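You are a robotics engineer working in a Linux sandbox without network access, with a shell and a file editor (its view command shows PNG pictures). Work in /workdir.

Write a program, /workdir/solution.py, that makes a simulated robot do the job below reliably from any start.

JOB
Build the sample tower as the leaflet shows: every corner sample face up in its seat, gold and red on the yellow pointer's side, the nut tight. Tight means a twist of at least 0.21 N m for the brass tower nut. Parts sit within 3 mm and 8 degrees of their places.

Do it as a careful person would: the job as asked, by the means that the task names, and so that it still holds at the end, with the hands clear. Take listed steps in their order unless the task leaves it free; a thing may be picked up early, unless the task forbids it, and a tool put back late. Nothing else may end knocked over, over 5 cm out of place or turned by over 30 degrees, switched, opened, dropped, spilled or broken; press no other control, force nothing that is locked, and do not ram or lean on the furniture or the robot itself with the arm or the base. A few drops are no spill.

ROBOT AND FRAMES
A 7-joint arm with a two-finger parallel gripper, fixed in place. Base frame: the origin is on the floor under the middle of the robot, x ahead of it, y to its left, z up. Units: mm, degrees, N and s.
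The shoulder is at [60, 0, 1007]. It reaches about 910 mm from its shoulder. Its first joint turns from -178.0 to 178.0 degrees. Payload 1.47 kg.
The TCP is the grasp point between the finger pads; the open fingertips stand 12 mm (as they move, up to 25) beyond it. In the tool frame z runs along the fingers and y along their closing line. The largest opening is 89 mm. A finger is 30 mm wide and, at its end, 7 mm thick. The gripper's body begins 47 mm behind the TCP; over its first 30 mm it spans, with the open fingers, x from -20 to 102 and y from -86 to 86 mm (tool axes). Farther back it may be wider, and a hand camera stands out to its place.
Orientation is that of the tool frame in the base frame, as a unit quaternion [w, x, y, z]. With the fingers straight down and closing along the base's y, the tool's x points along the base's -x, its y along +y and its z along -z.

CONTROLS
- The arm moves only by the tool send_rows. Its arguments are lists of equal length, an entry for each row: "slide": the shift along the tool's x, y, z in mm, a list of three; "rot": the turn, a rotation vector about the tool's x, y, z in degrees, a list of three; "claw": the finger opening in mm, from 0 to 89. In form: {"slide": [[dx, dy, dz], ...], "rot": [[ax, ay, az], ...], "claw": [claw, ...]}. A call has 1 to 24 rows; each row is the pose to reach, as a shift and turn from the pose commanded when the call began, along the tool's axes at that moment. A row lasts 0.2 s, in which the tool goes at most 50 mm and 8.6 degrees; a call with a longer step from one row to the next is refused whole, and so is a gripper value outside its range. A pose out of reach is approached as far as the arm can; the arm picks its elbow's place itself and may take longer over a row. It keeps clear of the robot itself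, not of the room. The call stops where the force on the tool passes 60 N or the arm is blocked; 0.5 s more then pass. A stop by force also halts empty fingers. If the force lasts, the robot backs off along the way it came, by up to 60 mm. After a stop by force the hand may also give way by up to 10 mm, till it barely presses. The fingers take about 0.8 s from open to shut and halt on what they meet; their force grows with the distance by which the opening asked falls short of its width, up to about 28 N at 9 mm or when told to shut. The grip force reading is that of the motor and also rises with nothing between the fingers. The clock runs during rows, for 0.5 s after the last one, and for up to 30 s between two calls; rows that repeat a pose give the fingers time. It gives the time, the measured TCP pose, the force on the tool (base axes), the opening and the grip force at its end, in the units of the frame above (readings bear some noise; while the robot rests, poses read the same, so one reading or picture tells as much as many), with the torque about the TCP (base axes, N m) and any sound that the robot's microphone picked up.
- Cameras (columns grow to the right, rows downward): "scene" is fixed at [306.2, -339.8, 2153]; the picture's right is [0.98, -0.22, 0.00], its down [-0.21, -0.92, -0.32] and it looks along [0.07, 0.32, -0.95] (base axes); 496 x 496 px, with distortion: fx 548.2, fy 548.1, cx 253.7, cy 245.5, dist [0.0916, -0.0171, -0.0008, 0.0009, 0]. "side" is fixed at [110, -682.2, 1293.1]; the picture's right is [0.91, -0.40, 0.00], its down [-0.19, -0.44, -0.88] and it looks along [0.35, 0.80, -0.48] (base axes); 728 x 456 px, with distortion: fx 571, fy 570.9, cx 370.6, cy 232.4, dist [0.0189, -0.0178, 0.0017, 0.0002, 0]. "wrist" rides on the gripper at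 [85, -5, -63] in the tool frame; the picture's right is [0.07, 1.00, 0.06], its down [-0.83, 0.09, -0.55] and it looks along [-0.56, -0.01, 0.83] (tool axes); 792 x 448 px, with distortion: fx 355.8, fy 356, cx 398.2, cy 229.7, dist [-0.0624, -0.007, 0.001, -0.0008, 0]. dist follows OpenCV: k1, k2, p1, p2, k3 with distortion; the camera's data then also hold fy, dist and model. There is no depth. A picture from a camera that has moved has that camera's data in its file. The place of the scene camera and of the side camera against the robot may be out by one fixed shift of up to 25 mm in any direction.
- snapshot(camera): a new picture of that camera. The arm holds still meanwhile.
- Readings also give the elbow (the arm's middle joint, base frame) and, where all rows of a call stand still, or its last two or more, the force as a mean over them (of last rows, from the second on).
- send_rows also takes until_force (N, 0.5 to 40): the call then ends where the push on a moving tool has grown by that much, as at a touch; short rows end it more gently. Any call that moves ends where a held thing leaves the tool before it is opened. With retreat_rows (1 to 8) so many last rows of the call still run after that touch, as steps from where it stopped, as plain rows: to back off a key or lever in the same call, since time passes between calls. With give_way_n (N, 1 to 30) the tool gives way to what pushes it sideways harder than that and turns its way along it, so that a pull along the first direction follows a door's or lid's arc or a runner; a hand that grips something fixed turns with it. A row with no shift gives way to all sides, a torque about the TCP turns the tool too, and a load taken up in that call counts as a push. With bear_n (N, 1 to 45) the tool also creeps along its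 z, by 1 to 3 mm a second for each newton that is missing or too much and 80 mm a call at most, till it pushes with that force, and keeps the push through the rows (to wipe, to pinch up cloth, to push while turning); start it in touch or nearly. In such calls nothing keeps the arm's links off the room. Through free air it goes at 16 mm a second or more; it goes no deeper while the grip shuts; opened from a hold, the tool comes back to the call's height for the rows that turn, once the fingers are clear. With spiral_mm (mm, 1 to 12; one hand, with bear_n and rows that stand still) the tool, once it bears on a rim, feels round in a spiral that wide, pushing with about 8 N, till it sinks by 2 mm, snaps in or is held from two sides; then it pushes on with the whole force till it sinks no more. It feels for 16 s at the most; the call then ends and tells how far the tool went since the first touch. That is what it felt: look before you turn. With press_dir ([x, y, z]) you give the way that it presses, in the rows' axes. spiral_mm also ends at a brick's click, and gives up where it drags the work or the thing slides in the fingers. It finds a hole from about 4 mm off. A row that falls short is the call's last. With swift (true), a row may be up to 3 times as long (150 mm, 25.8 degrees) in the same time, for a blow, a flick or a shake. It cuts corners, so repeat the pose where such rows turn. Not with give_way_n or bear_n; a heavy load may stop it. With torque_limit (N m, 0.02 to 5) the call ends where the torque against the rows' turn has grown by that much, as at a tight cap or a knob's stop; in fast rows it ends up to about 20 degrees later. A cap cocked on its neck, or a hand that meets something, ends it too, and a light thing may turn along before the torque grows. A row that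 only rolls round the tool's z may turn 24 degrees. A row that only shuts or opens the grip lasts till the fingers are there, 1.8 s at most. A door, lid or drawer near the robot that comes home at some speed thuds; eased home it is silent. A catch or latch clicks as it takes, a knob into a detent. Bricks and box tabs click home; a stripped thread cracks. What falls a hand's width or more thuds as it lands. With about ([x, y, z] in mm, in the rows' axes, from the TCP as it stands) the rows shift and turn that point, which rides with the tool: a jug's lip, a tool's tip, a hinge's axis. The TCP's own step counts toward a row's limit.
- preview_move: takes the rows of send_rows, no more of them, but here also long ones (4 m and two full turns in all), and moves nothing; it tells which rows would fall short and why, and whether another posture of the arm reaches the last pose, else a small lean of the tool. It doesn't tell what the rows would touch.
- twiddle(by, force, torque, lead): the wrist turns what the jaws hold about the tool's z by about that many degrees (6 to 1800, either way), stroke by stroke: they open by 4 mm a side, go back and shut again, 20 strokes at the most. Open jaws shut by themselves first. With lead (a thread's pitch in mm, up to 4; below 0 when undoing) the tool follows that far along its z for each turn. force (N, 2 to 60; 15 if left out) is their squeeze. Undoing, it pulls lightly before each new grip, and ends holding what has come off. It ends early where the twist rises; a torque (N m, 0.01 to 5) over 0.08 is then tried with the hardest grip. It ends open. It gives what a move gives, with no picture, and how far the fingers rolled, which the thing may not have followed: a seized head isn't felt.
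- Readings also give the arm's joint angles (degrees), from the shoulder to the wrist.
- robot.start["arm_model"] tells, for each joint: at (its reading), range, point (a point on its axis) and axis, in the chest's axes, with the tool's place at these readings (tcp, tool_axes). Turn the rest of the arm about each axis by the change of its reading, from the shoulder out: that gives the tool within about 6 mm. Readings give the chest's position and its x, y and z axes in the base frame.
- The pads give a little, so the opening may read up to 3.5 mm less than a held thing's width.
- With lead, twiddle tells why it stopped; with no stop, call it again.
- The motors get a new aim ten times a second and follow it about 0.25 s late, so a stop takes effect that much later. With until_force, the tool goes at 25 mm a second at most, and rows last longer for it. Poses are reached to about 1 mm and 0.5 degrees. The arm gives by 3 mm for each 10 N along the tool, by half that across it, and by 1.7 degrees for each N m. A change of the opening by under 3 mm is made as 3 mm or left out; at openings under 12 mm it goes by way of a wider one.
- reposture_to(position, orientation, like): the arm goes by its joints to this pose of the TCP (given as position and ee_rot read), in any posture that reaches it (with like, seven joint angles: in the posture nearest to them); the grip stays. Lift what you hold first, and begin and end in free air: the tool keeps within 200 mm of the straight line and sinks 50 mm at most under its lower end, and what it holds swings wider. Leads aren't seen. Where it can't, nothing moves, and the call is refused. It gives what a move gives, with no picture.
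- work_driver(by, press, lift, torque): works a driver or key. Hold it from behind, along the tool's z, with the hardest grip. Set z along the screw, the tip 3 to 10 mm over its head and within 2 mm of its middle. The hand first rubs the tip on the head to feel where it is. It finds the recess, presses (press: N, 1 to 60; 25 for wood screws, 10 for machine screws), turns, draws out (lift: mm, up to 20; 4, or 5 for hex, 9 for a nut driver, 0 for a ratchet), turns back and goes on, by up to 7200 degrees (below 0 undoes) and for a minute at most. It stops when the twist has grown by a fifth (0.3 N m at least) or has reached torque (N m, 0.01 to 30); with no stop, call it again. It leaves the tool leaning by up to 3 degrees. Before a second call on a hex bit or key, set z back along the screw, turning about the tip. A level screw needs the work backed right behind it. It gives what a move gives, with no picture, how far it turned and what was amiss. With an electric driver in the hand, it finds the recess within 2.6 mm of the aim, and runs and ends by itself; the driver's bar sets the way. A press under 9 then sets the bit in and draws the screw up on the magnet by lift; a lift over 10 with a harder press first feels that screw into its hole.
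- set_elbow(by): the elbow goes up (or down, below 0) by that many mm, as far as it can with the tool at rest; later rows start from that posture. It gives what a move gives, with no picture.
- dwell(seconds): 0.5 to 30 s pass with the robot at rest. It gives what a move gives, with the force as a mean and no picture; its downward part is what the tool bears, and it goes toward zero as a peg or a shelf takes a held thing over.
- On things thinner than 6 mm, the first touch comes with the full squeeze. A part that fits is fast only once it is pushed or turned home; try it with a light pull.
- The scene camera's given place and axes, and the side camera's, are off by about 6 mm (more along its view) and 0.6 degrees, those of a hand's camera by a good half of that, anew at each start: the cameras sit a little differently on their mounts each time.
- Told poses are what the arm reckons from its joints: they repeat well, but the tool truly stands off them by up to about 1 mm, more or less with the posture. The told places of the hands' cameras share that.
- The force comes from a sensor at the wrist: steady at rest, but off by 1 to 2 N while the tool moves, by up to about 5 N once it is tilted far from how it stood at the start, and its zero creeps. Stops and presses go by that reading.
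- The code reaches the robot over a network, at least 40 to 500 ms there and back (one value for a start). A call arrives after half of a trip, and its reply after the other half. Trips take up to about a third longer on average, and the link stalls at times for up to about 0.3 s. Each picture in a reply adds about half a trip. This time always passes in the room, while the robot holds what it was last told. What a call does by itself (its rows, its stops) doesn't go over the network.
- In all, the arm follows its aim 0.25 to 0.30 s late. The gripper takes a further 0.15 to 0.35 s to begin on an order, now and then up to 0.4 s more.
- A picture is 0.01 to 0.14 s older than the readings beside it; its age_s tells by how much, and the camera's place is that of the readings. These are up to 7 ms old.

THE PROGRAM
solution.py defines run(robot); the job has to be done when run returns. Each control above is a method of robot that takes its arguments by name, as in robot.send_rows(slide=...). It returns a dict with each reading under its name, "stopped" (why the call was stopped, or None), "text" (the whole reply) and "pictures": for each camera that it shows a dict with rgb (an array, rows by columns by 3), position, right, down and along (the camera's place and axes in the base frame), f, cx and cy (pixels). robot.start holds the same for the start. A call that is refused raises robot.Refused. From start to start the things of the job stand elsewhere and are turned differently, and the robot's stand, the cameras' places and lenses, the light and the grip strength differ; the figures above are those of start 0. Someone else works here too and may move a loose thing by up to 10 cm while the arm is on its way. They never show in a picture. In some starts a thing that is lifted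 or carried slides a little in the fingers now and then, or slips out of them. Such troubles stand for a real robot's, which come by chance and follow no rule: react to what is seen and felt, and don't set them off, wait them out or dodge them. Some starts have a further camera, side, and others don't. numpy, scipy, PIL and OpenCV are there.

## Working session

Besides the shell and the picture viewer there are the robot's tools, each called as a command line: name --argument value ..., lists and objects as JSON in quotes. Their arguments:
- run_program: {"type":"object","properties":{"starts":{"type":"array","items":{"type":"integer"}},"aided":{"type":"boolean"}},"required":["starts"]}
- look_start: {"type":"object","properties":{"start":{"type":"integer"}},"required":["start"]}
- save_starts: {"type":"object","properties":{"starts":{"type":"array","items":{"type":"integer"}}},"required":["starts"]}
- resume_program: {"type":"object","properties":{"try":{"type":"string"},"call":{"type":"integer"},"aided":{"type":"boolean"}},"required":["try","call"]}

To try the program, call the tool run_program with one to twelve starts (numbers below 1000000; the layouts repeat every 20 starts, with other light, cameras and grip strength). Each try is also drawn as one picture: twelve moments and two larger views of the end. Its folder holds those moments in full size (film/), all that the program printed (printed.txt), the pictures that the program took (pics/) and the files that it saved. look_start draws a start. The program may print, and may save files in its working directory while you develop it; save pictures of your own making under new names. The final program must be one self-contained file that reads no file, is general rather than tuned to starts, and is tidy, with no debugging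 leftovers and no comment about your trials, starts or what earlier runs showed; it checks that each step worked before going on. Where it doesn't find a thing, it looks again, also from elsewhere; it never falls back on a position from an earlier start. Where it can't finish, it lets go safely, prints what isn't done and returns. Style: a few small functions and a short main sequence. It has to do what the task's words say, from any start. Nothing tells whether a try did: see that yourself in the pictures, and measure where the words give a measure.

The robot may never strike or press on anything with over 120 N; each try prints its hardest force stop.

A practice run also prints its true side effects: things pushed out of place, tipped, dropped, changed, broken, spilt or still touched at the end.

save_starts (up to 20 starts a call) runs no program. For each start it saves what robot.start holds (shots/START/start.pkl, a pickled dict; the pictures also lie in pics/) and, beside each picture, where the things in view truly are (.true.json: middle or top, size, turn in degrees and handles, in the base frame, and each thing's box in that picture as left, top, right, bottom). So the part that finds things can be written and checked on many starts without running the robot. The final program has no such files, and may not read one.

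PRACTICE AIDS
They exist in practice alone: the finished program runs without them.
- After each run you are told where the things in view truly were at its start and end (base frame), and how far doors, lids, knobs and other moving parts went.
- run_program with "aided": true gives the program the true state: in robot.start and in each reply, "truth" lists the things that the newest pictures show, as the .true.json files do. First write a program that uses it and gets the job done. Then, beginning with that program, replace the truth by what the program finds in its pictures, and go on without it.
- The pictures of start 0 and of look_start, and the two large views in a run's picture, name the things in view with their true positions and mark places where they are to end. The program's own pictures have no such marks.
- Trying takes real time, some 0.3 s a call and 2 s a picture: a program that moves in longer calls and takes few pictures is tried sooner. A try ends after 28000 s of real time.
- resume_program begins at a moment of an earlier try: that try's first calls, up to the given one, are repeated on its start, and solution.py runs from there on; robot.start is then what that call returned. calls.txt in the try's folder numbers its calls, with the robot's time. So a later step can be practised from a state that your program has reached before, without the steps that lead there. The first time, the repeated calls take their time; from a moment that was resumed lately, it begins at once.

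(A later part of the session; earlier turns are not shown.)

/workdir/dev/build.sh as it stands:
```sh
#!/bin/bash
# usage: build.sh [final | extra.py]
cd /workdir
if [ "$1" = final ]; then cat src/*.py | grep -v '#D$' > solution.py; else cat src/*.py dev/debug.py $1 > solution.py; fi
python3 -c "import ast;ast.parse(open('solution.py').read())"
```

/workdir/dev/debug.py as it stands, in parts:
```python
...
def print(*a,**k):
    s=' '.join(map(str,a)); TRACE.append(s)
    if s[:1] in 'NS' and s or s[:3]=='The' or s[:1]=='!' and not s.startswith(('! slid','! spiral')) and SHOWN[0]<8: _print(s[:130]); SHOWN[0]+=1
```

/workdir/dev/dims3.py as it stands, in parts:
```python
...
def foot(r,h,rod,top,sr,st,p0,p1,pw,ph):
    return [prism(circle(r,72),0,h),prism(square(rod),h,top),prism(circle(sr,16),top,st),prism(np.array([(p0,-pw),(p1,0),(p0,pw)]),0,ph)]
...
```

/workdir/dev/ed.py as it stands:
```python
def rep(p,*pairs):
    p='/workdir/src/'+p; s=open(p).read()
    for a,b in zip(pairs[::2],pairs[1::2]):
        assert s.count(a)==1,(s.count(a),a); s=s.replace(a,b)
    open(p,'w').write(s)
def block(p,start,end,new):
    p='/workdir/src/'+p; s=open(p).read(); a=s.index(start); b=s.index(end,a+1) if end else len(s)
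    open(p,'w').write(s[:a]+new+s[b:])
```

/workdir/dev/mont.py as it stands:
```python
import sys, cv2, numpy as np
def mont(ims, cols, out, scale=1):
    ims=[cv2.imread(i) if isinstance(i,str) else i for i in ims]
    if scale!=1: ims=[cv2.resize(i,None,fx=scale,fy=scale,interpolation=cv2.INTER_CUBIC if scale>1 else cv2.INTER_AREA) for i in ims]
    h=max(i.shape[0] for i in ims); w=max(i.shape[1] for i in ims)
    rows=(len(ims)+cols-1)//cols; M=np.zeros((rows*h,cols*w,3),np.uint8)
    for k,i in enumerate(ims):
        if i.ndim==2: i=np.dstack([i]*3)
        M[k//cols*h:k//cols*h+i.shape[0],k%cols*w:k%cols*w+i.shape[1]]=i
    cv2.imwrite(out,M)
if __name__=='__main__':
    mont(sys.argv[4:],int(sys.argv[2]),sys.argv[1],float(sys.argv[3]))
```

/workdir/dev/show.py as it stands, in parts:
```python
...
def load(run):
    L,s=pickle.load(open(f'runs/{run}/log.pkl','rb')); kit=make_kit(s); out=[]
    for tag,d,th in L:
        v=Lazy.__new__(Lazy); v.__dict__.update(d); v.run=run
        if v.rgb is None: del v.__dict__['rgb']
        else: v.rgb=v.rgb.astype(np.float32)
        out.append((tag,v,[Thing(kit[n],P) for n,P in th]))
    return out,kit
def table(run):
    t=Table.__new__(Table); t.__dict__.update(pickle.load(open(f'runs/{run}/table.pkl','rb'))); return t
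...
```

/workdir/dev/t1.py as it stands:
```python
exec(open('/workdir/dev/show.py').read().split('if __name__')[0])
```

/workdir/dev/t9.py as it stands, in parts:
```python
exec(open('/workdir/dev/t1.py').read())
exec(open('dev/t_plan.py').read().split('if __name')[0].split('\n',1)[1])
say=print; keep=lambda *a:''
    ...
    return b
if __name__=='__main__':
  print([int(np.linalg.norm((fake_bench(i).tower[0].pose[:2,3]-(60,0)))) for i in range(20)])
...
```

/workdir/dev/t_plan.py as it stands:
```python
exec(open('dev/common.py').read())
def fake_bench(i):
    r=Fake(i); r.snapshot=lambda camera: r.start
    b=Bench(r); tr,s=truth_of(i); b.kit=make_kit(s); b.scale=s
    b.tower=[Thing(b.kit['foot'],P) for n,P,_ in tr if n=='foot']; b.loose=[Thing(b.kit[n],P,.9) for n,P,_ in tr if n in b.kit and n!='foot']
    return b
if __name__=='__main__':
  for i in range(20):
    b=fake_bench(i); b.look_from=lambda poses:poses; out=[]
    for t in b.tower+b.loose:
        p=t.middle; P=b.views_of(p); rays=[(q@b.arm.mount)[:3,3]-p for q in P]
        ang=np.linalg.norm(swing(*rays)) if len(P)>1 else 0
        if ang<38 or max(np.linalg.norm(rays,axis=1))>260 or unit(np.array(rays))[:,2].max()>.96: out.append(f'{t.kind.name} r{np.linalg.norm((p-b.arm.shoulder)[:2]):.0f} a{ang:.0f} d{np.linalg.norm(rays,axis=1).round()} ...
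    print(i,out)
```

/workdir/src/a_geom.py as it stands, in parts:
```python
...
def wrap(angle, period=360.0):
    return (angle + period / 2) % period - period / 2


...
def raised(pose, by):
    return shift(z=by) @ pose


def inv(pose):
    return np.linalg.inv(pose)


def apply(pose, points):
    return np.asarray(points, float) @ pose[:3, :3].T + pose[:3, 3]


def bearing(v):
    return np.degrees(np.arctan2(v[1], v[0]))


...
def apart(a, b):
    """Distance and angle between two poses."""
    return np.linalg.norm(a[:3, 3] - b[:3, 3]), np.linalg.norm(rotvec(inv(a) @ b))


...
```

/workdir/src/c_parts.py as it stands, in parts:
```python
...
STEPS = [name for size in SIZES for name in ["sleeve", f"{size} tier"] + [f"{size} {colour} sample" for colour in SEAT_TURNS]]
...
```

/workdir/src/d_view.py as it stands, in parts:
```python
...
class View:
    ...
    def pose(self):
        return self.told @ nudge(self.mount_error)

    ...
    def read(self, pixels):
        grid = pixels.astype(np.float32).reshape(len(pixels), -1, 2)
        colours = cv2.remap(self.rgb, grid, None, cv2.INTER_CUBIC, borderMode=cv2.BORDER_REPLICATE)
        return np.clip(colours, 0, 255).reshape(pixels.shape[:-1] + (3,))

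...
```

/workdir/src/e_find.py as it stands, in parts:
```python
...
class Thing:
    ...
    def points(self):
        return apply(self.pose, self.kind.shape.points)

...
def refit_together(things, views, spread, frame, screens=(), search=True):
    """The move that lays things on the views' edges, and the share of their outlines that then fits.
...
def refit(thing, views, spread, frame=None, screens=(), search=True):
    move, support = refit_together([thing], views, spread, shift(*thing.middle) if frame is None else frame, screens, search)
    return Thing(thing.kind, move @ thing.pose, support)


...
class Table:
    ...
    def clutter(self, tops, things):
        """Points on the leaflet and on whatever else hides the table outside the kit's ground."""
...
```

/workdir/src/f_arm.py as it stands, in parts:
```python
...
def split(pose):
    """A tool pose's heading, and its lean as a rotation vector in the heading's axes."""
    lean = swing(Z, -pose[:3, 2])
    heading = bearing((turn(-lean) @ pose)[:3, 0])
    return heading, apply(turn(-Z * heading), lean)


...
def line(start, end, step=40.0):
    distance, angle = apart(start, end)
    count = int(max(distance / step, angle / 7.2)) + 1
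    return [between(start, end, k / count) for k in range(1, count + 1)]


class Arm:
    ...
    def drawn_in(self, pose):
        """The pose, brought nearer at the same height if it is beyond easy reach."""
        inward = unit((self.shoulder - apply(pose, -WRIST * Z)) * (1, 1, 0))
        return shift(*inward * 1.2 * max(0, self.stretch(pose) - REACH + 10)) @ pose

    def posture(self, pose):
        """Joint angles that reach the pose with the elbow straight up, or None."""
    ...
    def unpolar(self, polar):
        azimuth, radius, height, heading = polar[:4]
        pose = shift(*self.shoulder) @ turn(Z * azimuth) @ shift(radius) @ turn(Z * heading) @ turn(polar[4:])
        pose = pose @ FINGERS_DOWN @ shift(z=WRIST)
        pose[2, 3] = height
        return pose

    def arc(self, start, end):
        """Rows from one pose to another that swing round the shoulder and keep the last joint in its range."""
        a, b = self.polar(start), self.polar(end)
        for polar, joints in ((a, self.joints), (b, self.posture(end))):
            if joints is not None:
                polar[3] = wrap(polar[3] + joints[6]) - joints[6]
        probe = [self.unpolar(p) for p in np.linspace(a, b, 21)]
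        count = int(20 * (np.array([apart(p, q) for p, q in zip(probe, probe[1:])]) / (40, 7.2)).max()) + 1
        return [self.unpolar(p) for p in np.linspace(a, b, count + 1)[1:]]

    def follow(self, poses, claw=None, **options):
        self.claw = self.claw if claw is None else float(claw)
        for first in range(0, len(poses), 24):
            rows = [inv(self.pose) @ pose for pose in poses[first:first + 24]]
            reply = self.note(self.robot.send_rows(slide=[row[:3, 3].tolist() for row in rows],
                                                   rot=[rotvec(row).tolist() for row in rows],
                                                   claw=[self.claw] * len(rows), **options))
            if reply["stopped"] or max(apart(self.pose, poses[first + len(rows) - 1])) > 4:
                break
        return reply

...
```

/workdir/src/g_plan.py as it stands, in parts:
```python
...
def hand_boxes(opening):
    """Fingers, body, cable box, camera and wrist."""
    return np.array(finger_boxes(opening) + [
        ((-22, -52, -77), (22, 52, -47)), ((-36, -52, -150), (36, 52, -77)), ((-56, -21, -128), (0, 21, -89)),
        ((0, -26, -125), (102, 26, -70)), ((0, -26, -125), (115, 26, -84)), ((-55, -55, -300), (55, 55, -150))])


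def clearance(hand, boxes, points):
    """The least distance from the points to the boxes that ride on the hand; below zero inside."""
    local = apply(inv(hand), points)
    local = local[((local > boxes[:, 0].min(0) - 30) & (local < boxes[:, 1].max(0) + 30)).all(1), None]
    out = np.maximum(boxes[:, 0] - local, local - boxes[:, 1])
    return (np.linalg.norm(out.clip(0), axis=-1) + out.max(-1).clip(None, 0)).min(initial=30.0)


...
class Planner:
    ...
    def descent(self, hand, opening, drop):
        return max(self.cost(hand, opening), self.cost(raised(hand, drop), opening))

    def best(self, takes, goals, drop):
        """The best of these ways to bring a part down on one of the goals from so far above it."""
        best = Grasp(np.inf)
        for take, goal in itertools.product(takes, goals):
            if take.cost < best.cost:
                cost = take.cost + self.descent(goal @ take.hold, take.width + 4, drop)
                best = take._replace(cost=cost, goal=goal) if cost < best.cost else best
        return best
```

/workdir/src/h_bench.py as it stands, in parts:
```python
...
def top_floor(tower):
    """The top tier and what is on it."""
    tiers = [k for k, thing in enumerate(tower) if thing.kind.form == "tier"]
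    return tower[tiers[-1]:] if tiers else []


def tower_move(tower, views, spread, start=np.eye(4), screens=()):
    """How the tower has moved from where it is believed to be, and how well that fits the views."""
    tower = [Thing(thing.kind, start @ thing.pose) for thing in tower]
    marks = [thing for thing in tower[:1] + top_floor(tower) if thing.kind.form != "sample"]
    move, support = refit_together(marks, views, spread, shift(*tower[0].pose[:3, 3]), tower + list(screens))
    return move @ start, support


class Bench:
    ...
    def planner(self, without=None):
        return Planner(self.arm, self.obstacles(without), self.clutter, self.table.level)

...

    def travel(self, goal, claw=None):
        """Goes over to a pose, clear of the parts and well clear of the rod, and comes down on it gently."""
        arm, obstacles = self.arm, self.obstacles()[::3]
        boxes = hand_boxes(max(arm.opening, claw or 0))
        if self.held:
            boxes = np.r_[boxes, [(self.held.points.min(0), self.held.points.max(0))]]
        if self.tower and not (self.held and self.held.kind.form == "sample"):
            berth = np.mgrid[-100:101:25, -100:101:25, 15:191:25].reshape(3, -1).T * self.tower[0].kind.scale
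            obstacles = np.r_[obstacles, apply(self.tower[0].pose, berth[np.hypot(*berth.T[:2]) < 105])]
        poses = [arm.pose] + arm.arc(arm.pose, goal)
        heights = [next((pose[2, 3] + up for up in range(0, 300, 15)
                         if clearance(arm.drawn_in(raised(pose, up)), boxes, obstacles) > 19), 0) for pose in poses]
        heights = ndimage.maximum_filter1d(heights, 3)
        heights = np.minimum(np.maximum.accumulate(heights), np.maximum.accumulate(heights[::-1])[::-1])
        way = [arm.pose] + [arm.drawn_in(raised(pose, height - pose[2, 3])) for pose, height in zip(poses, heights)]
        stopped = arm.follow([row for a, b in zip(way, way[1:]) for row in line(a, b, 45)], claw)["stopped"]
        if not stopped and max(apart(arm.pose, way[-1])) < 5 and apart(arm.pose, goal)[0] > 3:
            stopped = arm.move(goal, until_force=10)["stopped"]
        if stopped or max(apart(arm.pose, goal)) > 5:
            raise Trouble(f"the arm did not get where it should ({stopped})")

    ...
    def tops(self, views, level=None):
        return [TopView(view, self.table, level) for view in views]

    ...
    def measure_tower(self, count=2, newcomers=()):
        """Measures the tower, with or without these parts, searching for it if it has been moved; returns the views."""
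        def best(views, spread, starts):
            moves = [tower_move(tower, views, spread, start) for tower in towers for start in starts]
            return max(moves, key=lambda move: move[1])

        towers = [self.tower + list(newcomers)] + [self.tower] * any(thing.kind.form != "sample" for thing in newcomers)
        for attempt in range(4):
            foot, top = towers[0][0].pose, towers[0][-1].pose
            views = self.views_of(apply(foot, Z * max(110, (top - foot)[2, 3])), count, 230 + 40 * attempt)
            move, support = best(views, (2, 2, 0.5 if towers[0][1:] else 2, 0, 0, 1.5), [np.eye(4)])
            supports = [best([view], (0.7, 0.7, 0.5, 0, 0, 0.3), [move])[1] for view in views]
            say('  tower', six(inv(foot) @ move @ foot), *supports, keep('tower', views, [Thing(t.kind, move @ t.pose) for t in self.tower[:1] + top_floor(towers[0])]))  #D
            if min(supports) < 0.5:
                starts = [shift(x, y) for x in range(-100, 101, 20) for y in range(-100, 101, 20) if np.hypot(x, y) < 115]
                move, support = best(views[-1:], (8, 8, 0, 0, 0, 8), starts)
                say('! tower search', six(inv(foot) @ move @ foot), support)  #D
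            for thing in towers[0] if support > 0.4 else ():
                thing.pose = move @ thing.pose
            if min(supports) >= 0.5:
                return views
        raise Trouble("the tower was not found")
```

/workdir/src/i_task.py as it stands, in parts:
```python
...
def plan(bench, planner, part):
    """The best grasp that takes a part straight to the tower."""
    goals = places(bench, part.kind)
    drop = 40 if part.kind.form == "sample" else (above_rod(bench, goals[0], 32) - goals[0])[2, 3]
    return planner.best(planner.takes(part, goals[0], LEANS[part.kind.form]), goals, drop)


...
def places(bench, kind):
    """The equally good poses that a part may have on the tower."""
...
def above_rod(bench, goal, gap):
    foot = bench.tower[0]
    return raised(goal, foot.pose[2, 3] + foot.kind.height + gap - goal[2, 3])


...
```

run_program --starts '[4,15]'

```text
start 4: the program ran to its end; ended at 1336 s after 597 calls; force stops 0; side effects: none; picture: runs/021_start4/film.png
truly, at the start (base frame, mm): tower foot middle [563.0, 198.0, 841.0], turned -75.0 degrees; black sleeve middle [320.0, 645.0, 760.0], turned -179.0 degrees; large tier middle [498.0, 596.0, 768.0], turned -108.0 degrees; large gold corner sample middle [545.0, 19.0, 767.0], turned -57.0 degrees; large red corner sample middle [739.0, 38.0, 766.0], turned 10.0 degrees; large blue corner sample middle [445.0, 1.0, 767.0], turned 133.0 degrees; large white corner sample middle [634.0, 14.0, 767.0], turned -51.0 degrees; black sleeve middle [350.0, 532.0, 768.0], turned -65.0 degrees; medium tier middle [387.0, 328.0, 768.0], turned -26.0 degrees; medium gold corner sample middle [688.0, -108.0, 766.0], turned 161.0 degrees; medium red corner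 sample middle [455.0, -95.0, 766.0], turned -158.0 degrees; medium blue corner sample middle [547.0, -99.0, 766.0], turned -54.0 degrees; medium white corner sample middle [615.0, -71.0, 766.0], turned -7.0 degrees; black sleeve middle [500.0, 413.0, 768.0], turned 122.0 degrees; small tier middle [590.0, 395.0, 768.0], turned -160.0 degrees; small gold corner sample middle [478.0, -177.0, 766.0], turned -39.0 degrees
truly, at the end (base frame, mm): tower foot middle [563.0, 198.0, 841.0], turned -75.0 degrees; black sleeve middle [577.0, 202.0, 865.0], turned -6.0 degrees; large tier middle [577.0, 202.0, 798.0], turned -165.0 degrees; large gold corner sample middle [524.0, 232.0, 801.0], turned -75.0 degrees; large red corner sample middle [546.0, 150.0, 801.0], turned 15.0 degrees; large blue corner sample middle [628.0, 172.0, 801.0], turned 105.0 degrees; large white corner sample middle [607.0, 254.0, 801.0], turned -165.0 degrees; black sleeve middle [576.0, 202.0, 821.0], turned 85.0 degrees; medium tier middle [576.0, 202.0, 843.0], turned 17.0 degrees; medium gold corner sample middle [534.0, 224.0, 845.0], turned -73.0 degrees; medium red corner sample middle [554.0, 159.0, 845.0], turned 17.0 degrees; medium blue corner sample middle [620.0, 180.0, 845.0], turned 107.0 degrees; medium white corner sample middle [599.0, 244.0, 845.0], turned -162.0 degrees; black sleeve middle [577.0, 201.0, 776.0], turned -132.0 degrees; small tier middle [577.0, 202.0, 887.0], turned -75.0 degrees; small gold corner sample middle [544.0, 220.0, 889.0], turned -75.0 degrees
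! not there sleeve [ 370.4 -100.3  769.7] @343
! overview for sleeve @343
! regrasp sleeve 90.00 90.00 [373.8 394.2 769.8] @369
! regrasp small tier 0.00 0.00 [414.  354.  757.9] @409
The tower is built and the nut is tight.
wall 1207 cpu 91

start 15: the program ran to its end; ended at 1756 s after 721 calls; force stops 0; side effects: none; picture: runs/021_start15/film.png
truly, at the start (base frame, mm): tower foot middle [577.0, 267.0, 842.0], turned -92.0 degrees; black sleeve middle [280.0, 639.0, 766.0], turned 142.0 degrees; large tier middle [507.0, 645.0, 766.0], turned -163.0 degrees; large gold corner sample middle [531.0, 76.0, 763.0], turned -30.0 degrees; large red corner sample middle [711.0, 111.0, 762.0], turned -130.0 degrees; large blue corner sample middle [595.0, 97.0, 763.0], turned -15.0 degrees; large white corner sample middle [466.0, 59.0, 763.0], turned -30.0 degrees; black sleeve middle [289.0, 559.0, 766.0], turned 176.0 degrees; medium tier middle [386.0, 430.0, 766.0], turned -70.0 degrees; medium gold corner sample middle [697.0, -26.0, 763.0], turned -75.0 degrees; medium red corner sample middle [563.0, -34.0, 763.0], turned -30.0 degrees; medium blue corner sample middle [620.0, 3.0, 763.0], turned -5.0 degrees; medium white corner sample middle [496.0, -47.0, 763.0], turned -9.0 degrees; black sleeve middle [292.0, 495.0, 766.0], turned -160.0 degrees; small tier middle [581.0, 463.0, 766.0], turned 121.0 degrees; small gold corner sample middle [487.0, -181.0, 762.0], turned 84.0 degrees
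truly, at the end (base frame, mm): tower foot middle [577.0, 267.0, 842.0], turned -92.0 degrees; black sleeve middle [592.0, 267.0, 867.0], turned 95.0 degrees; large tier middle [591.0, 266.0, 798.0], turned 177.0 degrees; large gold corner sample middle [549.0, 312.0, 801.0], turned -93.0 degrees; large red corner sample middle [545.0, 225.0, 801.0], turned -2.0 degrees; large blue corner sample middle [633.0, 221.0, 801.0], turned 88.0 degrees; large white corner sample middle [638.0, 309.0, 801.0], turned 177.0 degrees; black sleeve middle [592.0, 266.0, 775.0], turned 159.0 degrees; medium tier middle [591.0, 267.0, 844.0], turned 177.0 degrees; medium gold corner sample middle [558.0, 303.0, 846.0], turned -93.0 degrees; medium red corner sample middle [555.0, 233.0, 846.0], turned -2.0 degrees; medium blue corner sample middle [625.0, 230.0, 846.0], turned 88.0 degrees; medium white corner sample middle [629.0, 301.0, 846.0], turned 177.0 degrees; black sleeve middle [590.0, 266.0, 821.0], turned 33.0 degrees; small tier middle [591.0, 266.0, 890.0], turned -94.0 degrees; small gold corner sample middle [566.0, 295.0, 892.0], turned -94.0 degrees
! 125.80 sleeve : the sleeve is no longer where it was [273. 638. 824.] 38.80 @55
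! 688.20 medium blue sample : the arm did not get where it should (stopped in row 4: the held thing  [616.  44. 843.] 5.50 @292
! 797.10 medium red sample : the arm did not get where it should (stopped in row 6: the held thing  [557. 122. 890.] 0.00 @344
! regrasp small tier 0.00 0.00 [390.3 402.  754. ] @435
! 1104.10 small white sample : the arm did not get where it should (stopped in row 14: the held thing [634. 124. 920.] 1.50 @480
! regrasp small white sample 90.00 90.00 [582.3  73.6 775.1] @509
! regrasp small white sample 90.00 0.00 [558.3  66.  754. ] @524
! 1503.60 nut : the arm did not get where it should (stopped in row 6: the held thing  [509. 439. 924.] 0.00 @664
The tower is built and the nut is tight.
wall 1430 cpu 98
```

```bash
cd /workdir && grep -A14 '^medium tier at' runs/021_start4/trace.txt | cut -c1-150; for r in runs/02[1]_* runs/017_* runs/016_start1; do echo $r $(grep 'tier on foot' $r/trace.txt | sed 's/\].*//' | awk '{v=$NF; v=(v+405)%90-45; printf "%.1f ", v}'); done; grep -h 'twiddle\|tighten\|turned' runs/021_*/trace.txt | cut -c1-150; sed -n 1,12p runs/021_start15/trace.txt | cut -c1-150
```

```text
medium tier at [387.7 328.2 757.5] tilt 0.00 0.88 @219
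  plan 0.15 23.89 inf @219
  pre [-0.3 -0.1 -0.6 -0.  -0.  -0. ] 0.94 room 30.00 #86 @222
  down None [ 0.3  0.3  0.  -0.1 -0.1 -0.3] [ 19.  50.  42.  87. -33.  93.   6.] @223
  inhand [-0.  -0.4  0.4 -0.2 -0.1 -0.2] 0.87 24.00 #87 @228
  lower False [ 0.3 -0.3  0.1 -0.2 -0.1 -0.1] [-0.2 -0.3 -1. ] @229
  lower True [ 0.1  0.   1.3  0.1  0.1 -0.2] [0.2 0.  0.9] @230
  inhand [ 0.3  0.4 -0.3  0.  -0.   0.2] 0.87 24.00 #88 @231
  on rod 0.97 #89 @231
  tower [ 0.5 -0.   0.2  0.   0.   0.1] 0.85 0.83 #91 @237
  CHECK [ 0.1 -0.1  0.2  0.1 -0.1 -0. ] 0.89 0.50 #92 @237
 inspect [615.4 -71.3 767.1] 11 / 12 #94 @242
medium white sample at [614.7 -71.3 759. ] tilt 0.00 0.79 @242
  plan 0.09 53.61 inf @242
  pre [ 0.1 -0.3 -0.   0.   0.  -0. ] 0.87 room 11.08 #95 @245
runs/021_start15 0.1 0.1 0.2 0.2 0.1 -0.1 0.0 0.0 -0.1 -0.1 0.0 -0.2 -0.2 -0.2 -0.2
runs/021_start4 -0.1 -0.3 -0.2 -0.4 -0.3 -0.4 -0.2 -0.2 -0.2 -0.2 -0.2 -0.2
runs/017_start14 -0.1 -0.1 -0.2 -0.8 0.0 0.0 0.0 -0.2 -0.1 0.0 0.1 0.0
runs/017_start15 -0.1 -0.1 0.0 0.1 0.0 0.0 0.1 -0.1
runs/017_start16 0.0 -0.1 -0.2 -0.3 -0.1 -0.1 -0.1 -0.2 0.0 0.2 0.2 0.4
runs/017_start17 0.1 -0.2 -0.2 -0.1 -0.1 -0.1 -0.1 -0.1 -0.1 0.0 0.0 -0.1
runs/017_start2 0.0 -0.3 -0.4 -0.3
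runs/017_start3
runs/017_start4 -0.1 0.1 0.0 0.1 -0.1 -0.1 -0.3 -0.6
runs/017_start5 0.0 0.0 0.0 -0.2 -0.2 -0.2 0.0 -0.1 -0.1 0.0 0.0 0.1
runs/016_start1 -0.1 0.1 0.0 0.1 0.1 0.3 0.6 0.6 -0.2 -0.2 -0.1 -0.3
  twiddle 960.00 None [591.2 266.5 959.1] [0.5 0.2 0.5] @693
  twiddle 790.00 the twist at the wrist rose to the torque asked for [591.1 266.3 957.8] [ 0.8 -0.2  0.4] @694
  twiddle 1.00 the twist at the wrist rose to the torque asked for [591.1 266.3 957.9] [ 0.5 -0.1  0.3] @695
  tighten 0.30 4.50 None [-0.1 -0.5  1.2  0.2  0.  19.3] [-0.9  0.1  4.8] 0.28 30.40 @699
  turned 0.87 0.78 @702
  tighten 0.33 4.85 stopped in row 8: the torque grew by the amou [-0.1 -0.8  0.8 -0.1 -0.2  7.8] [0.3 1.5 0.8] -0.14 30.40 @706
  turned 0.99 0.78 @709
  tighten 0.30 4.90 stopped in row 5: the torque grew by the amou [ 0.2 -0.7  0.1  0.1  0.1  1. ] [0.5 1.3 1.3] -0.35 30.40 @713
  turned 1.15 0.70 @716
  twiddle 1110.00 None [575.7 201.3 956.9] [-0.2 -0.8 -0.8] @575
  twiddle 900.00 None [575.6 201.1 954.5] [-0.1 -1.3 -0.1] @576
  twiddle 284.00 the twist at the wrist rose to the torque asked for [576.3 201.8 953.8] [ 0.2 -1.  -0.2] @577
  twiddle 1.00 the twist at the wrist rose to the torque asked for [576.3 201.8 953.9] [ 0.2 -0.7 -0.4] @578
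  tighten 0.30 4.50 stopped in row 11: the torque grew by the amo [-0.5 -0.1 -0.1 -0.1 -0.2 15. ] [ 0.  -1.2 -0.3] -0.19 29.60 @582
  turned 4.73 0.61 @585
  tighten 0.33 6.39 stopped in row 6: the torque grew by the amou [ 0.6  0.1 -0.5  0.3 -0.1  2.6] [-0.4 -0.8  0.2] -0.28 29.60 @589
  turned 5.09 0.61 @592
cal 8 [ 0.8 -2.3  1.6 -0.2  0.1 -0. ] 1.007 0.90 f 199.10 [ 92.4  -1.1 -65.1] #7 @41
found 20 [] #15 @41
  tower [ 0.2 -0.2  0.2  0.   0.  -0.1] 0.78 0.88 0.87 #18 @47
 inspect [278.9 639.3 765.5] 20 / 20 #20 @52
sleeve at [279.3 638.7 753.8] tilt 0.00 0.88 @52
  plan 0.18 24.76 inf @52
  pre [-0.1 -0.9 -0.  -0.  -0.  -0. ] 0.29 room 26.75 #21 @55
Trouble with the sleeve: the sleeve is no longer where it was
! 125.80 sleeve : the sleeve is no longer where it was [273. 638. 824.] 38.80 @55
  tower [-0.   0.3 -0.1  0.   0.   0.1] 0.82 0.88 #23 @65
  CHECK [-0.1  0.3 -1.8 -0.3 -0.   0. ] 0.36 0.68 #24 @65
 @65
```

View /workdir/runs/021_start15/film.png

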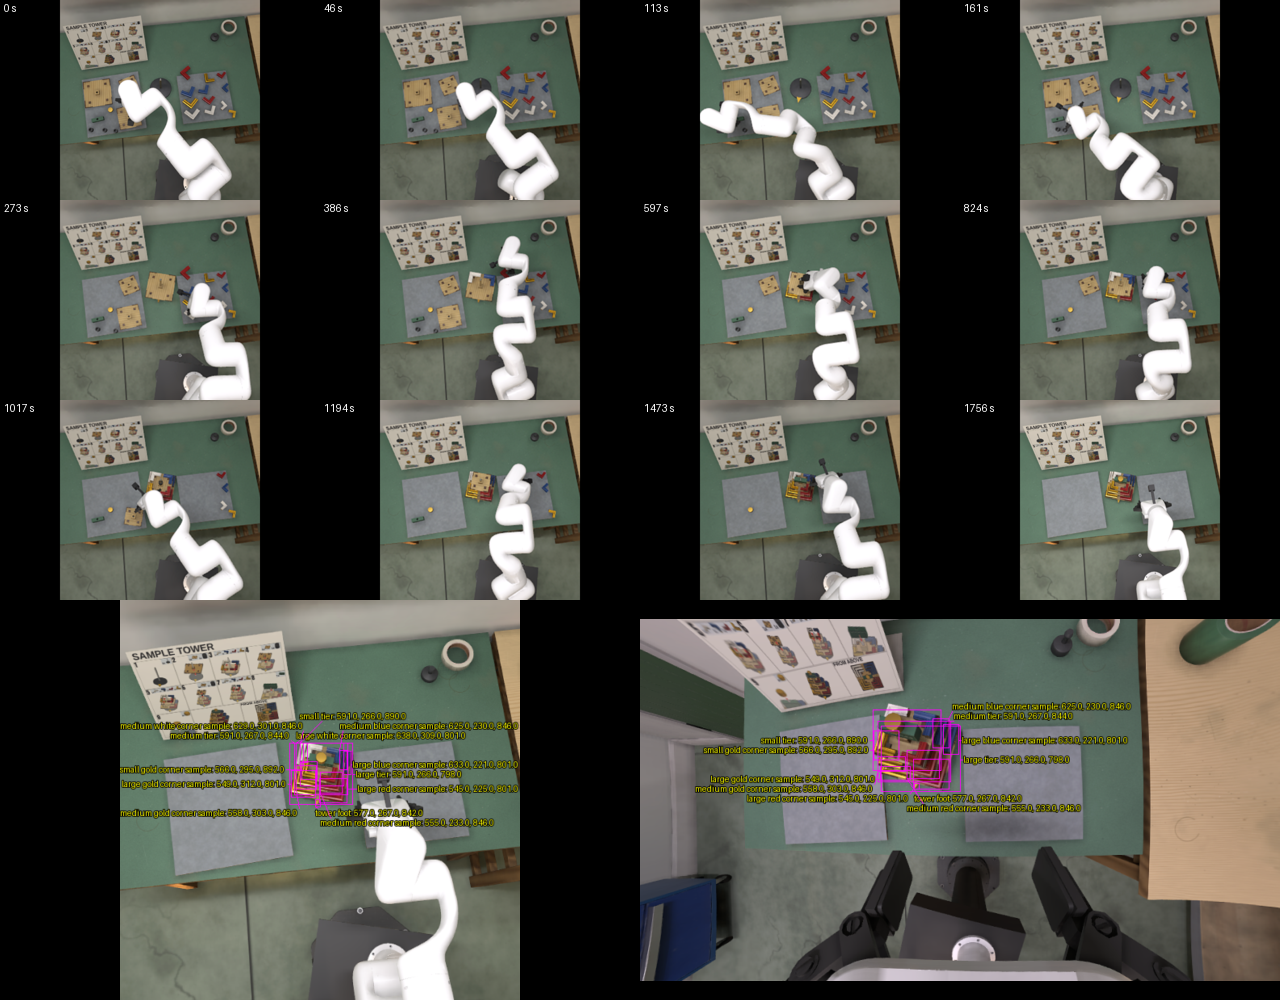

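```bash
cd /workdir && cat > dev/t10.py <<'E'
exec(open('/workdir/dev/t1.py').read())
run=sys.argv[1]; L,kit=load(run); tower=[]
for k,(tag,v,th) in enumerate(L):
    if tag=='tower': foot=th[0]
    if tag=='check':
        t=th[0]; views=[L[k-2][1],L[k-1][1]]; tower=[x for x in tower if not(x.kind is t.kind and apart(x.pose,t.pose)[0]<10)]+[t]
        if len(tower)>10: print(k,t.kind.name,[(round(wrap(bearing((inv(foot.pose)@r.pose)[:2,0]),90),1).item(),round(float(r.score),2)) for x in tower if x.kind.form=='tier' for r in [refit(x,views,(.7,.7,.5,0,0,2),screens=[foot]+[y for y in tower if y is not x])]])
E
python3 dev/t10.py 021_start4; grep -A12 'regrasp sleeve' runs/021_start4/trace.txt | cut -c1-140;  python3 - <<'E'
import glob,cv2,sys
sys.path.insert(0,'dev')
from mont import mont
ims=[]
for r in('4','15'):
    p=sorted(glob.glob(f'runs/021_start{r}/pics/*_wrist.png'),key=lambda p:int(p.split('/')[-1].split('_')[0])); ims+=[cv2.resize(cv2.imread(q),None,fx=.7,fy=.7) for q in(p[-3],p[-1])]
mont(ims,2,'v/a.png')
E
```

```text
122 medium red sample [(-0.1, 0.72), (-0.2, 0.8)]
132 medium gold sample [(-3.3, 0.76), (-0.2, 0.78)]
145 sleeve [(-2.9, 0.74), (-0.1, 0.76)]
157 small tier [(-2.8, 0.66), (-0.2, 0.79), (0.0, 0.84)]
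167 small white sample [(-1.8, 0.71), (1.1, 0.76), (-0.2, 0.84)]
177 small blue sample [(-1.5, 0.69), (0.7, 0.81), (-0.2, 0.81)]
187 small red sample [(-0.9, 0.68), (0.8, 0.8), (-0.2, 0.82)]
197 small gold sample [(-3.4, 0.76), (-0.3, 0.7), (-0.3, 0.82)]
205 header [(-2.9, 0.67), (-0.7, 0.82), (-0.3, 0.81)]
213 nut [(2.1, 0.78), (4.3, 0.84), (2.1, 0.79)]
! regrasp sleeve 90.00 90.00 [373.8 394.2 769.8] @369
  pre [ 0.1  0.1  0.1 -0.   0.   0. ] 0.85 room 3.93 #137 @372
  down None [ 0.6 -0.5  0.8 -0.1  0.2 -0.1] [ 46.  70.  48.  54. -48.  72.  -7.] @373
  lower True [ 0.5  0.1  1.   0.2  0.2 -0.1] [-0.6 -1.5  0.9] @377
 inspect [365.2 402.7 769.3] 8 / 8 #139 @383
sleeve at [376.7 395.9 768.8] tilt 90.00 0.74 @383
  plan 2.37 23.89 inf @383
  pre [-0.1 -0.2 -0.2  0.1 -0.  -0.1] 0.96 room 20.96 #140 @386
  down None [-0.6  0.4  0.4 -0.1  0.3  0. ] [ 55.  48.  25.  92. -60.  92. 151.] @387
  inhand [ 0.   0.4 -0.6 -0.  -0.   0. ] 0.83 22.00 #141 @393
  rod [-0.2  0.1 -0. ] 0.88 #142 @393
  lower False [-0.1  0.2 -0.6 -0.3  0.  -0.1] [ 0.  -0.6 -0.6] @394
  lower False [ 0.2 -0.2  0.2 -0.2 -0.2 -0.1] [-0.8 -1.2  4.5] @395
```

View /workdir/v/a.png

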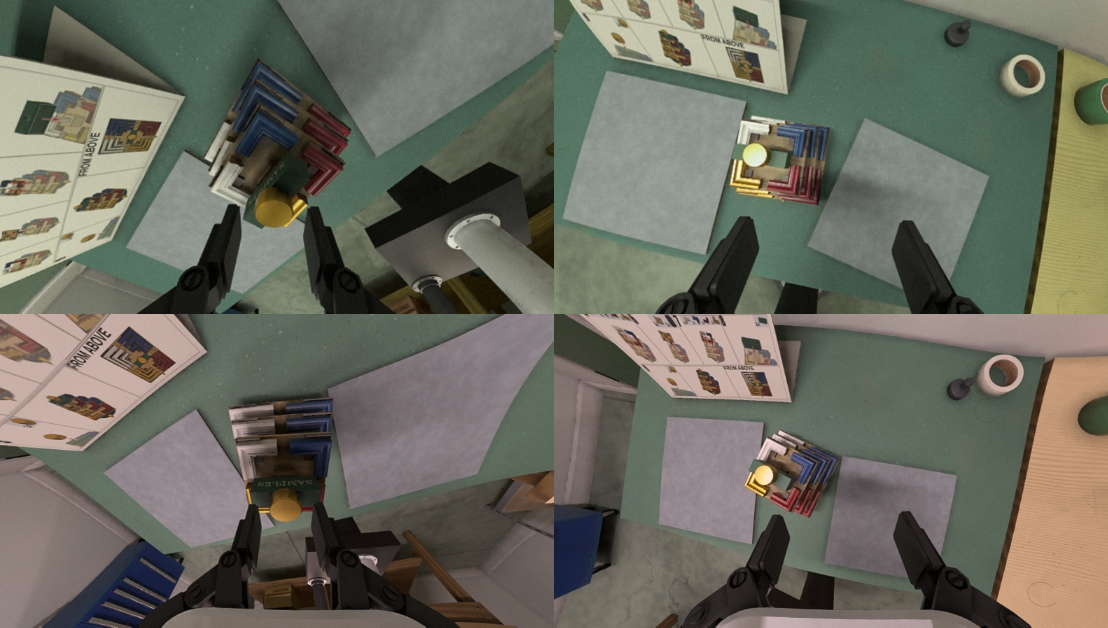

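```bash
cd /workdir && sed -n 13,18p runs/021_start15/trace.txt | cut -c1-150; grep -A9 '^! [0-9].* \(sample\|nut\) :' runs/021_start15/trace.txt | grep -v '^ @\|tower\|tier on\|plan\|down\|pre ' | cut -c1-110; python3 dev/show.py 021_start15 19c 21 26c
```

```text
 inspect [288.3 558.6 765.2] 20 / 20 #26 @70
sleeve at [288.4 558.9 753.4] tilt 0.00 0.89 @70
  plan 0.34 24.76 inf @70
  pre [-0.4 -0.2 -0.2 -0.   0.  -0. ] 0.99 room 7.84 #27 @73
  down None [ 0.1 -0.7  0.2  0.   0.3  0.2] [ 85.  33. -23. 113.  82.  32.  72.] @74
  inhand [ 0.   0.4  0.5 -0.   0.2 -0. ] 0.88 23.20 #28 @78
! 688.20 medium blue sample : the arm did not get where it should (stopped in row 4: the held thing  [616.  44
  CHECK [ 1.   1.1 -5.8 -1.4  0.9 -0.6] 0.53 0.68 #114 @302
 inspect [632.6  48.6 754. ] 11 / 11 #116 @308
 inspect [622.3  18.  761.9] 11 / 11 #118 @312
medium blue sample at [622.2  17.9 753.9] tilt 0.00 0.82 @312
--
! 797.10 medium red sample : the arm did not get where it should (stopped in row 6: the held thing  [557. 122.
  CHECK [-2.1  0.7 -4.5 -1.1  1.4 -3.1] 0.57 0.68 #132 @353
 inspect [574.7 118.1 754. ] 10 / 10 #134 @359
 inspect [579.6  49.8 761.8] 10 / 10 #136 @364
medium red sample at [579.9  50.1 754.1] tilt 0.00 0.88 @364
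--
! 1104.10 small white sample : the arm did not get where it should (stopped in row 14: the held thing [634. 12
  CHECK [ 2.7  1.  -6.1 -0.8  1.4  0.9] 0.67 0.68 #180 @489
 inspect [625.1 133.9 754. ] 6 / 6 #182 @495
 inspect [591.6 266.3 889.5] 6 / 6 #184 @499
 inspect [623.2 294.  885. ] 6 / 6 #186 @504
 inspect [625.  78. 775.] 6 / 6 #188 @509
small white sample at [626.5  70.7 775.2] tilt 90.00 0.78 @509
--
! 1503.60 nut : the arm did not get where it should (stopped in row 6: the held thing  [509. 439. 924.] 0.00 @
  CHECK [ 0.4 -1.8  3.   0.1 -0.3 -0. ] 0.31 0.68 #246 @673
 inspect [508.9 439.  754. ] 1 / 1 #248 @678
 inspect [471.9 475.5 761.5] 1 / 1 #250 @682
nut at [472.4 475.3 754.5] tilt 0.00 0.85 @682
```

View /workdir/v/a.png

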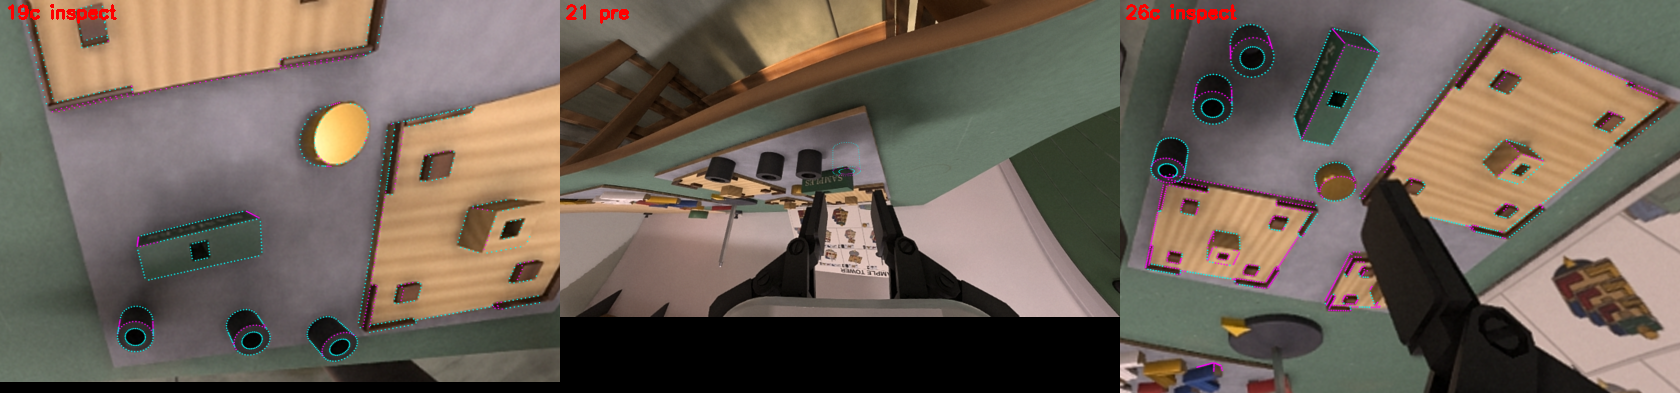

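```bash
cd /workdir && cat > /tmp/p.py <<'E'
import sys; sys.path.insert(0,'dev')
from ed import *
block('f_arm.py','    def arc(','    def follow(','''    def arc(self, start, end, turned_by=1.0):
        """Rows that swing round the shoulder, keep the last joint in range and have turned by that share of the way."""
        def poses(shares):
            return [self.unpolar(a + (b - a) * np.r_[[s] * 3, [min(1, s / turned_by)] * 4]) for s in shares]

        a, b = self.polar(start), self.polar(end)
        for polar, joints in ((a, self.joints), (b, self.posture(end))):
            if joints is not None:
                polar[3] = wrap(polar[3] + joints[6]) - joints[6]
        shares = np.linspace(0, 1, 21)
        rows = np.cumsum([0] + [max(np.divide(apart(*pair), (40, 7))) for pair in itertools.pairwise(poses(shares))])
        return poses(np.interp(np.linspace(0, rows[-1], int(rows[-1]) + 2)[1:], rows, shares))

''')
block('h_bench.py','    def travel(','        stopped = arm.follow([row','''    def route(self, goal, opening):
        """Poses that lead over a goal, clear of the parts and well clear of the rod; a held part stays low."""
        def safe_height(pose):
            for height in np.arange(0, 300, 15) + (min(pose[2, 3], low) if self.held else pose[2, 3]):
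                hand = arm.drawn_in(raised(pose, height - pose[2, 3]))
                if clearance(hand, boxes, obstacles) > 19 and clearance(hand, boxes, self.clutter) > leeway:
                    break
            return height

        arm, obstacles, boxes = self.arm, self.obstacles()[::3], hand_boxes(opening)
        if self.held:
            boxes = np.r_[boxes, [(self.held.points.min(0), self.held.points.max(0))]]
        if self.tower and not (self.held and self.held.kind.form == "sample"):
            berth = np.mgrid[-100:101:25, -100:101:25, 15:191:25].reshape(3, -1).T * self.tower[0].kind.scale
            obstacles = np.r_[obstacles, apply(self.tower[0].pose, berth[np.hypot(*berth.T[:2]) < 105])]
        low = min(arm.pose[2, 3], goal[2, 3])
        leeway = min(15, *(clearance(pose, boxes, self.clutter) for pose in (arm.pose, goal))) - 10
        poses = [arm.pose] + arm.arc(arm.pose, goal, 0.6 if self.held else 1.0)
        heights = ndimage.maximum_filter1d([safe_height(pose) for pose in poses], 3)
        heights[[0, -1]] = np.maximum(heights[[0, -1]], (arm.pose[2, 3], goal[2, 3]))
        heights = np.minimum(np.maximum.accumulate(heights), np.maximum.accumulate(heights[::-1])[::-1])
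        if self.held: say('  route', (heights - heights[0]).round().astype(int), heights[0] - arm.pose[2, 3], leeway)  #D
        return [arm.pose] + [arm.drawn_in(raised(pose, height - pose[2, 3])) for pose, height in zip(poses, heights)]

    def travel(self, goal, claw=None):
        """Goes over to a pose and comes down on it gently."""
        arm, way = self.arm, self.route(goal, max(self.arm.opening, claw or 0))
''')
rep('h_bench.py','[row for a, b in zip(way, way[1:]) for row in line(a, b, 45)]','[row for a, b in itertools.pairwise(way) for row in line(a, b, 45)]',
'''    marks = [thing for thing in tower[:1] + top_floor(tower) if thing.kind.form != "sample"]
    move, support = refit_together(marks, views,''','''    move, support = refit_together(tower[:1] + top_floor(tower), views,''',
'''[self.tower] * any(thing.kind.form != "sample" for thing in newcomers)''','[self.tower] * len(newcomers)')
rep('g_plan.py','''                cost = take.cost + self.descent(goal @ take.hold, take.width + 4, drop)
''','''                roll = self.arm.polar(goal @ take.hold)[3] - self.arm.polar(take.start @ take.hold)[3]
                cost = take.cost + self.descent(goal @ take.hold, take.width + 4, drop) + 0.002 * abs(roll)
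''')
E
python3 /tmp/p.py; cat > dev/t11.py <<'E'
exec(open('dev/t9.py').read().split('if __name__')[0].replace("split('if __name')","split('if __'+'name')"))
run=sys.argv[1]; L,kit=load(run); b=fake_bench(int(run.split('start')[1])%20); b.kit=kit; b.table=table(run)
b.tower=[[th for g,v,th in L if g=='tower'][0][0]]; b.loose=[th for g,v,th in L if g=='survey'][0]
b.clutter=b.table.clutter(b.tops([v for g,v,th in L if g=='survey']),b.loose+b.tower)
for n in STEPS:
    c=[t for t in b.loose if t.kind.name==n]
    if c:
        g=plan(b,b.planner(c[0]),c[0]); b.loose.remove(c[0])
        if g.cost<30:
            print(n[:11],'%.1f'%g.cost,end=''); b.held=Thing(c[0].kind,inv(g.hold)); b.arm.pose=raised(g.start@g.hold,38); b.arm.joints=b.arm.posture(b.arm.pose)
            b.route((raised(g.goal,40) if 'sample' in n else above_rod(b,g.goal,32))@g.hold,g.width)
    b.tower.append(Thing(b.kit[n],places(b,b.kit[n])[0]))
E
python3 dev/t11.py 021_start15
```

```text
sleeve 0.2  route [  0   0   0   0   0   0 105 105 105 105 150 150 150 150 150] 30.0 5
large tier 0.2  route [  0  45 105 135 135 195 255 255 255 255 255 255] 0.0 5
large white 0.8  route [  0   0   0   0   0   0   0   0   0   0   0   0   0   0  15  15  15  15  30  30  30  30  45  90 165 165 165 165] 0.0 5
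large blue  0.4  route [  0   0   0   0  15  30  30  30  30  30  30  30  30  30  30 165 165] 0.0 5
large red s 0.4  route [  0   0   0  15  30  30  30  30  45  45  45  45  45  45  45  45  45  75 165 165 165] 0.0 5
large gold  0.3  route [  0   0   0  15  30  45  45  45  45  45 105 165 165 165 165] 0.0 5
sleeve 0.2  route [  0   0  15  15 105 135 135 135 180 180 180 180 180] 0.0 5
medium tier 0.2  route [  0  15  75 105 105 105 105 105 105] 135.0 5
medium whit 0.5  route [  0   0   0   0   0   0   0   0   0   0   0   0   0   0   0   0   0   0   0   0   0   0   0   0   0  60  75 165 165 165 165] 0.0 5
medium blue 0.3  route [  0   0   0   0   0   0   0   0   0   0   0  30  75  75 165 165] 0.0 5
medium red  0.2  route [  0   0   0  15  75  90 165 165] 0.0 5
medium gold 0.5  route [  0   0   0   0  75  90 165 165 165 165 165] 0.0 5
sleeve 0.2  route [  0   0   0 135 135 135 135 180 180 180 180 180] 0.0 5
small white 0.2  route [  0   0   0   0   0   0   0   0   0   0   0   0   0   0   0   0   0  60 120 135 165 165 165] 0.0 5
small blue  0.4  route [  0   0   0   0   0   0   0   0   0   0   0   0   0   0   0   0   0   0   0   0   0   0   0   0  90 120 165 165] 0.0 5
small red s 0.1  route [  0   0   0   0   0   0  30  90 135 135 165 165] 0.0 5
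small gold  1.3  route [  0   0   0   0   0   0   0   0   0   0   0   0   0   0   0   0   0   0   0   0   0   0  15  30  75 135 135 165 165 165] 0.0 5
header 0.2  route [  0   0   0   0   0   0   0 165 165 165 165 165 177] 0.0 5
nut 0.0  route [  0   0   0   0  45  90 165 165 165 165 176] 0.0 5
```

```bash
cd /workdir; dev/build.sh
```

```text
(no output)
```

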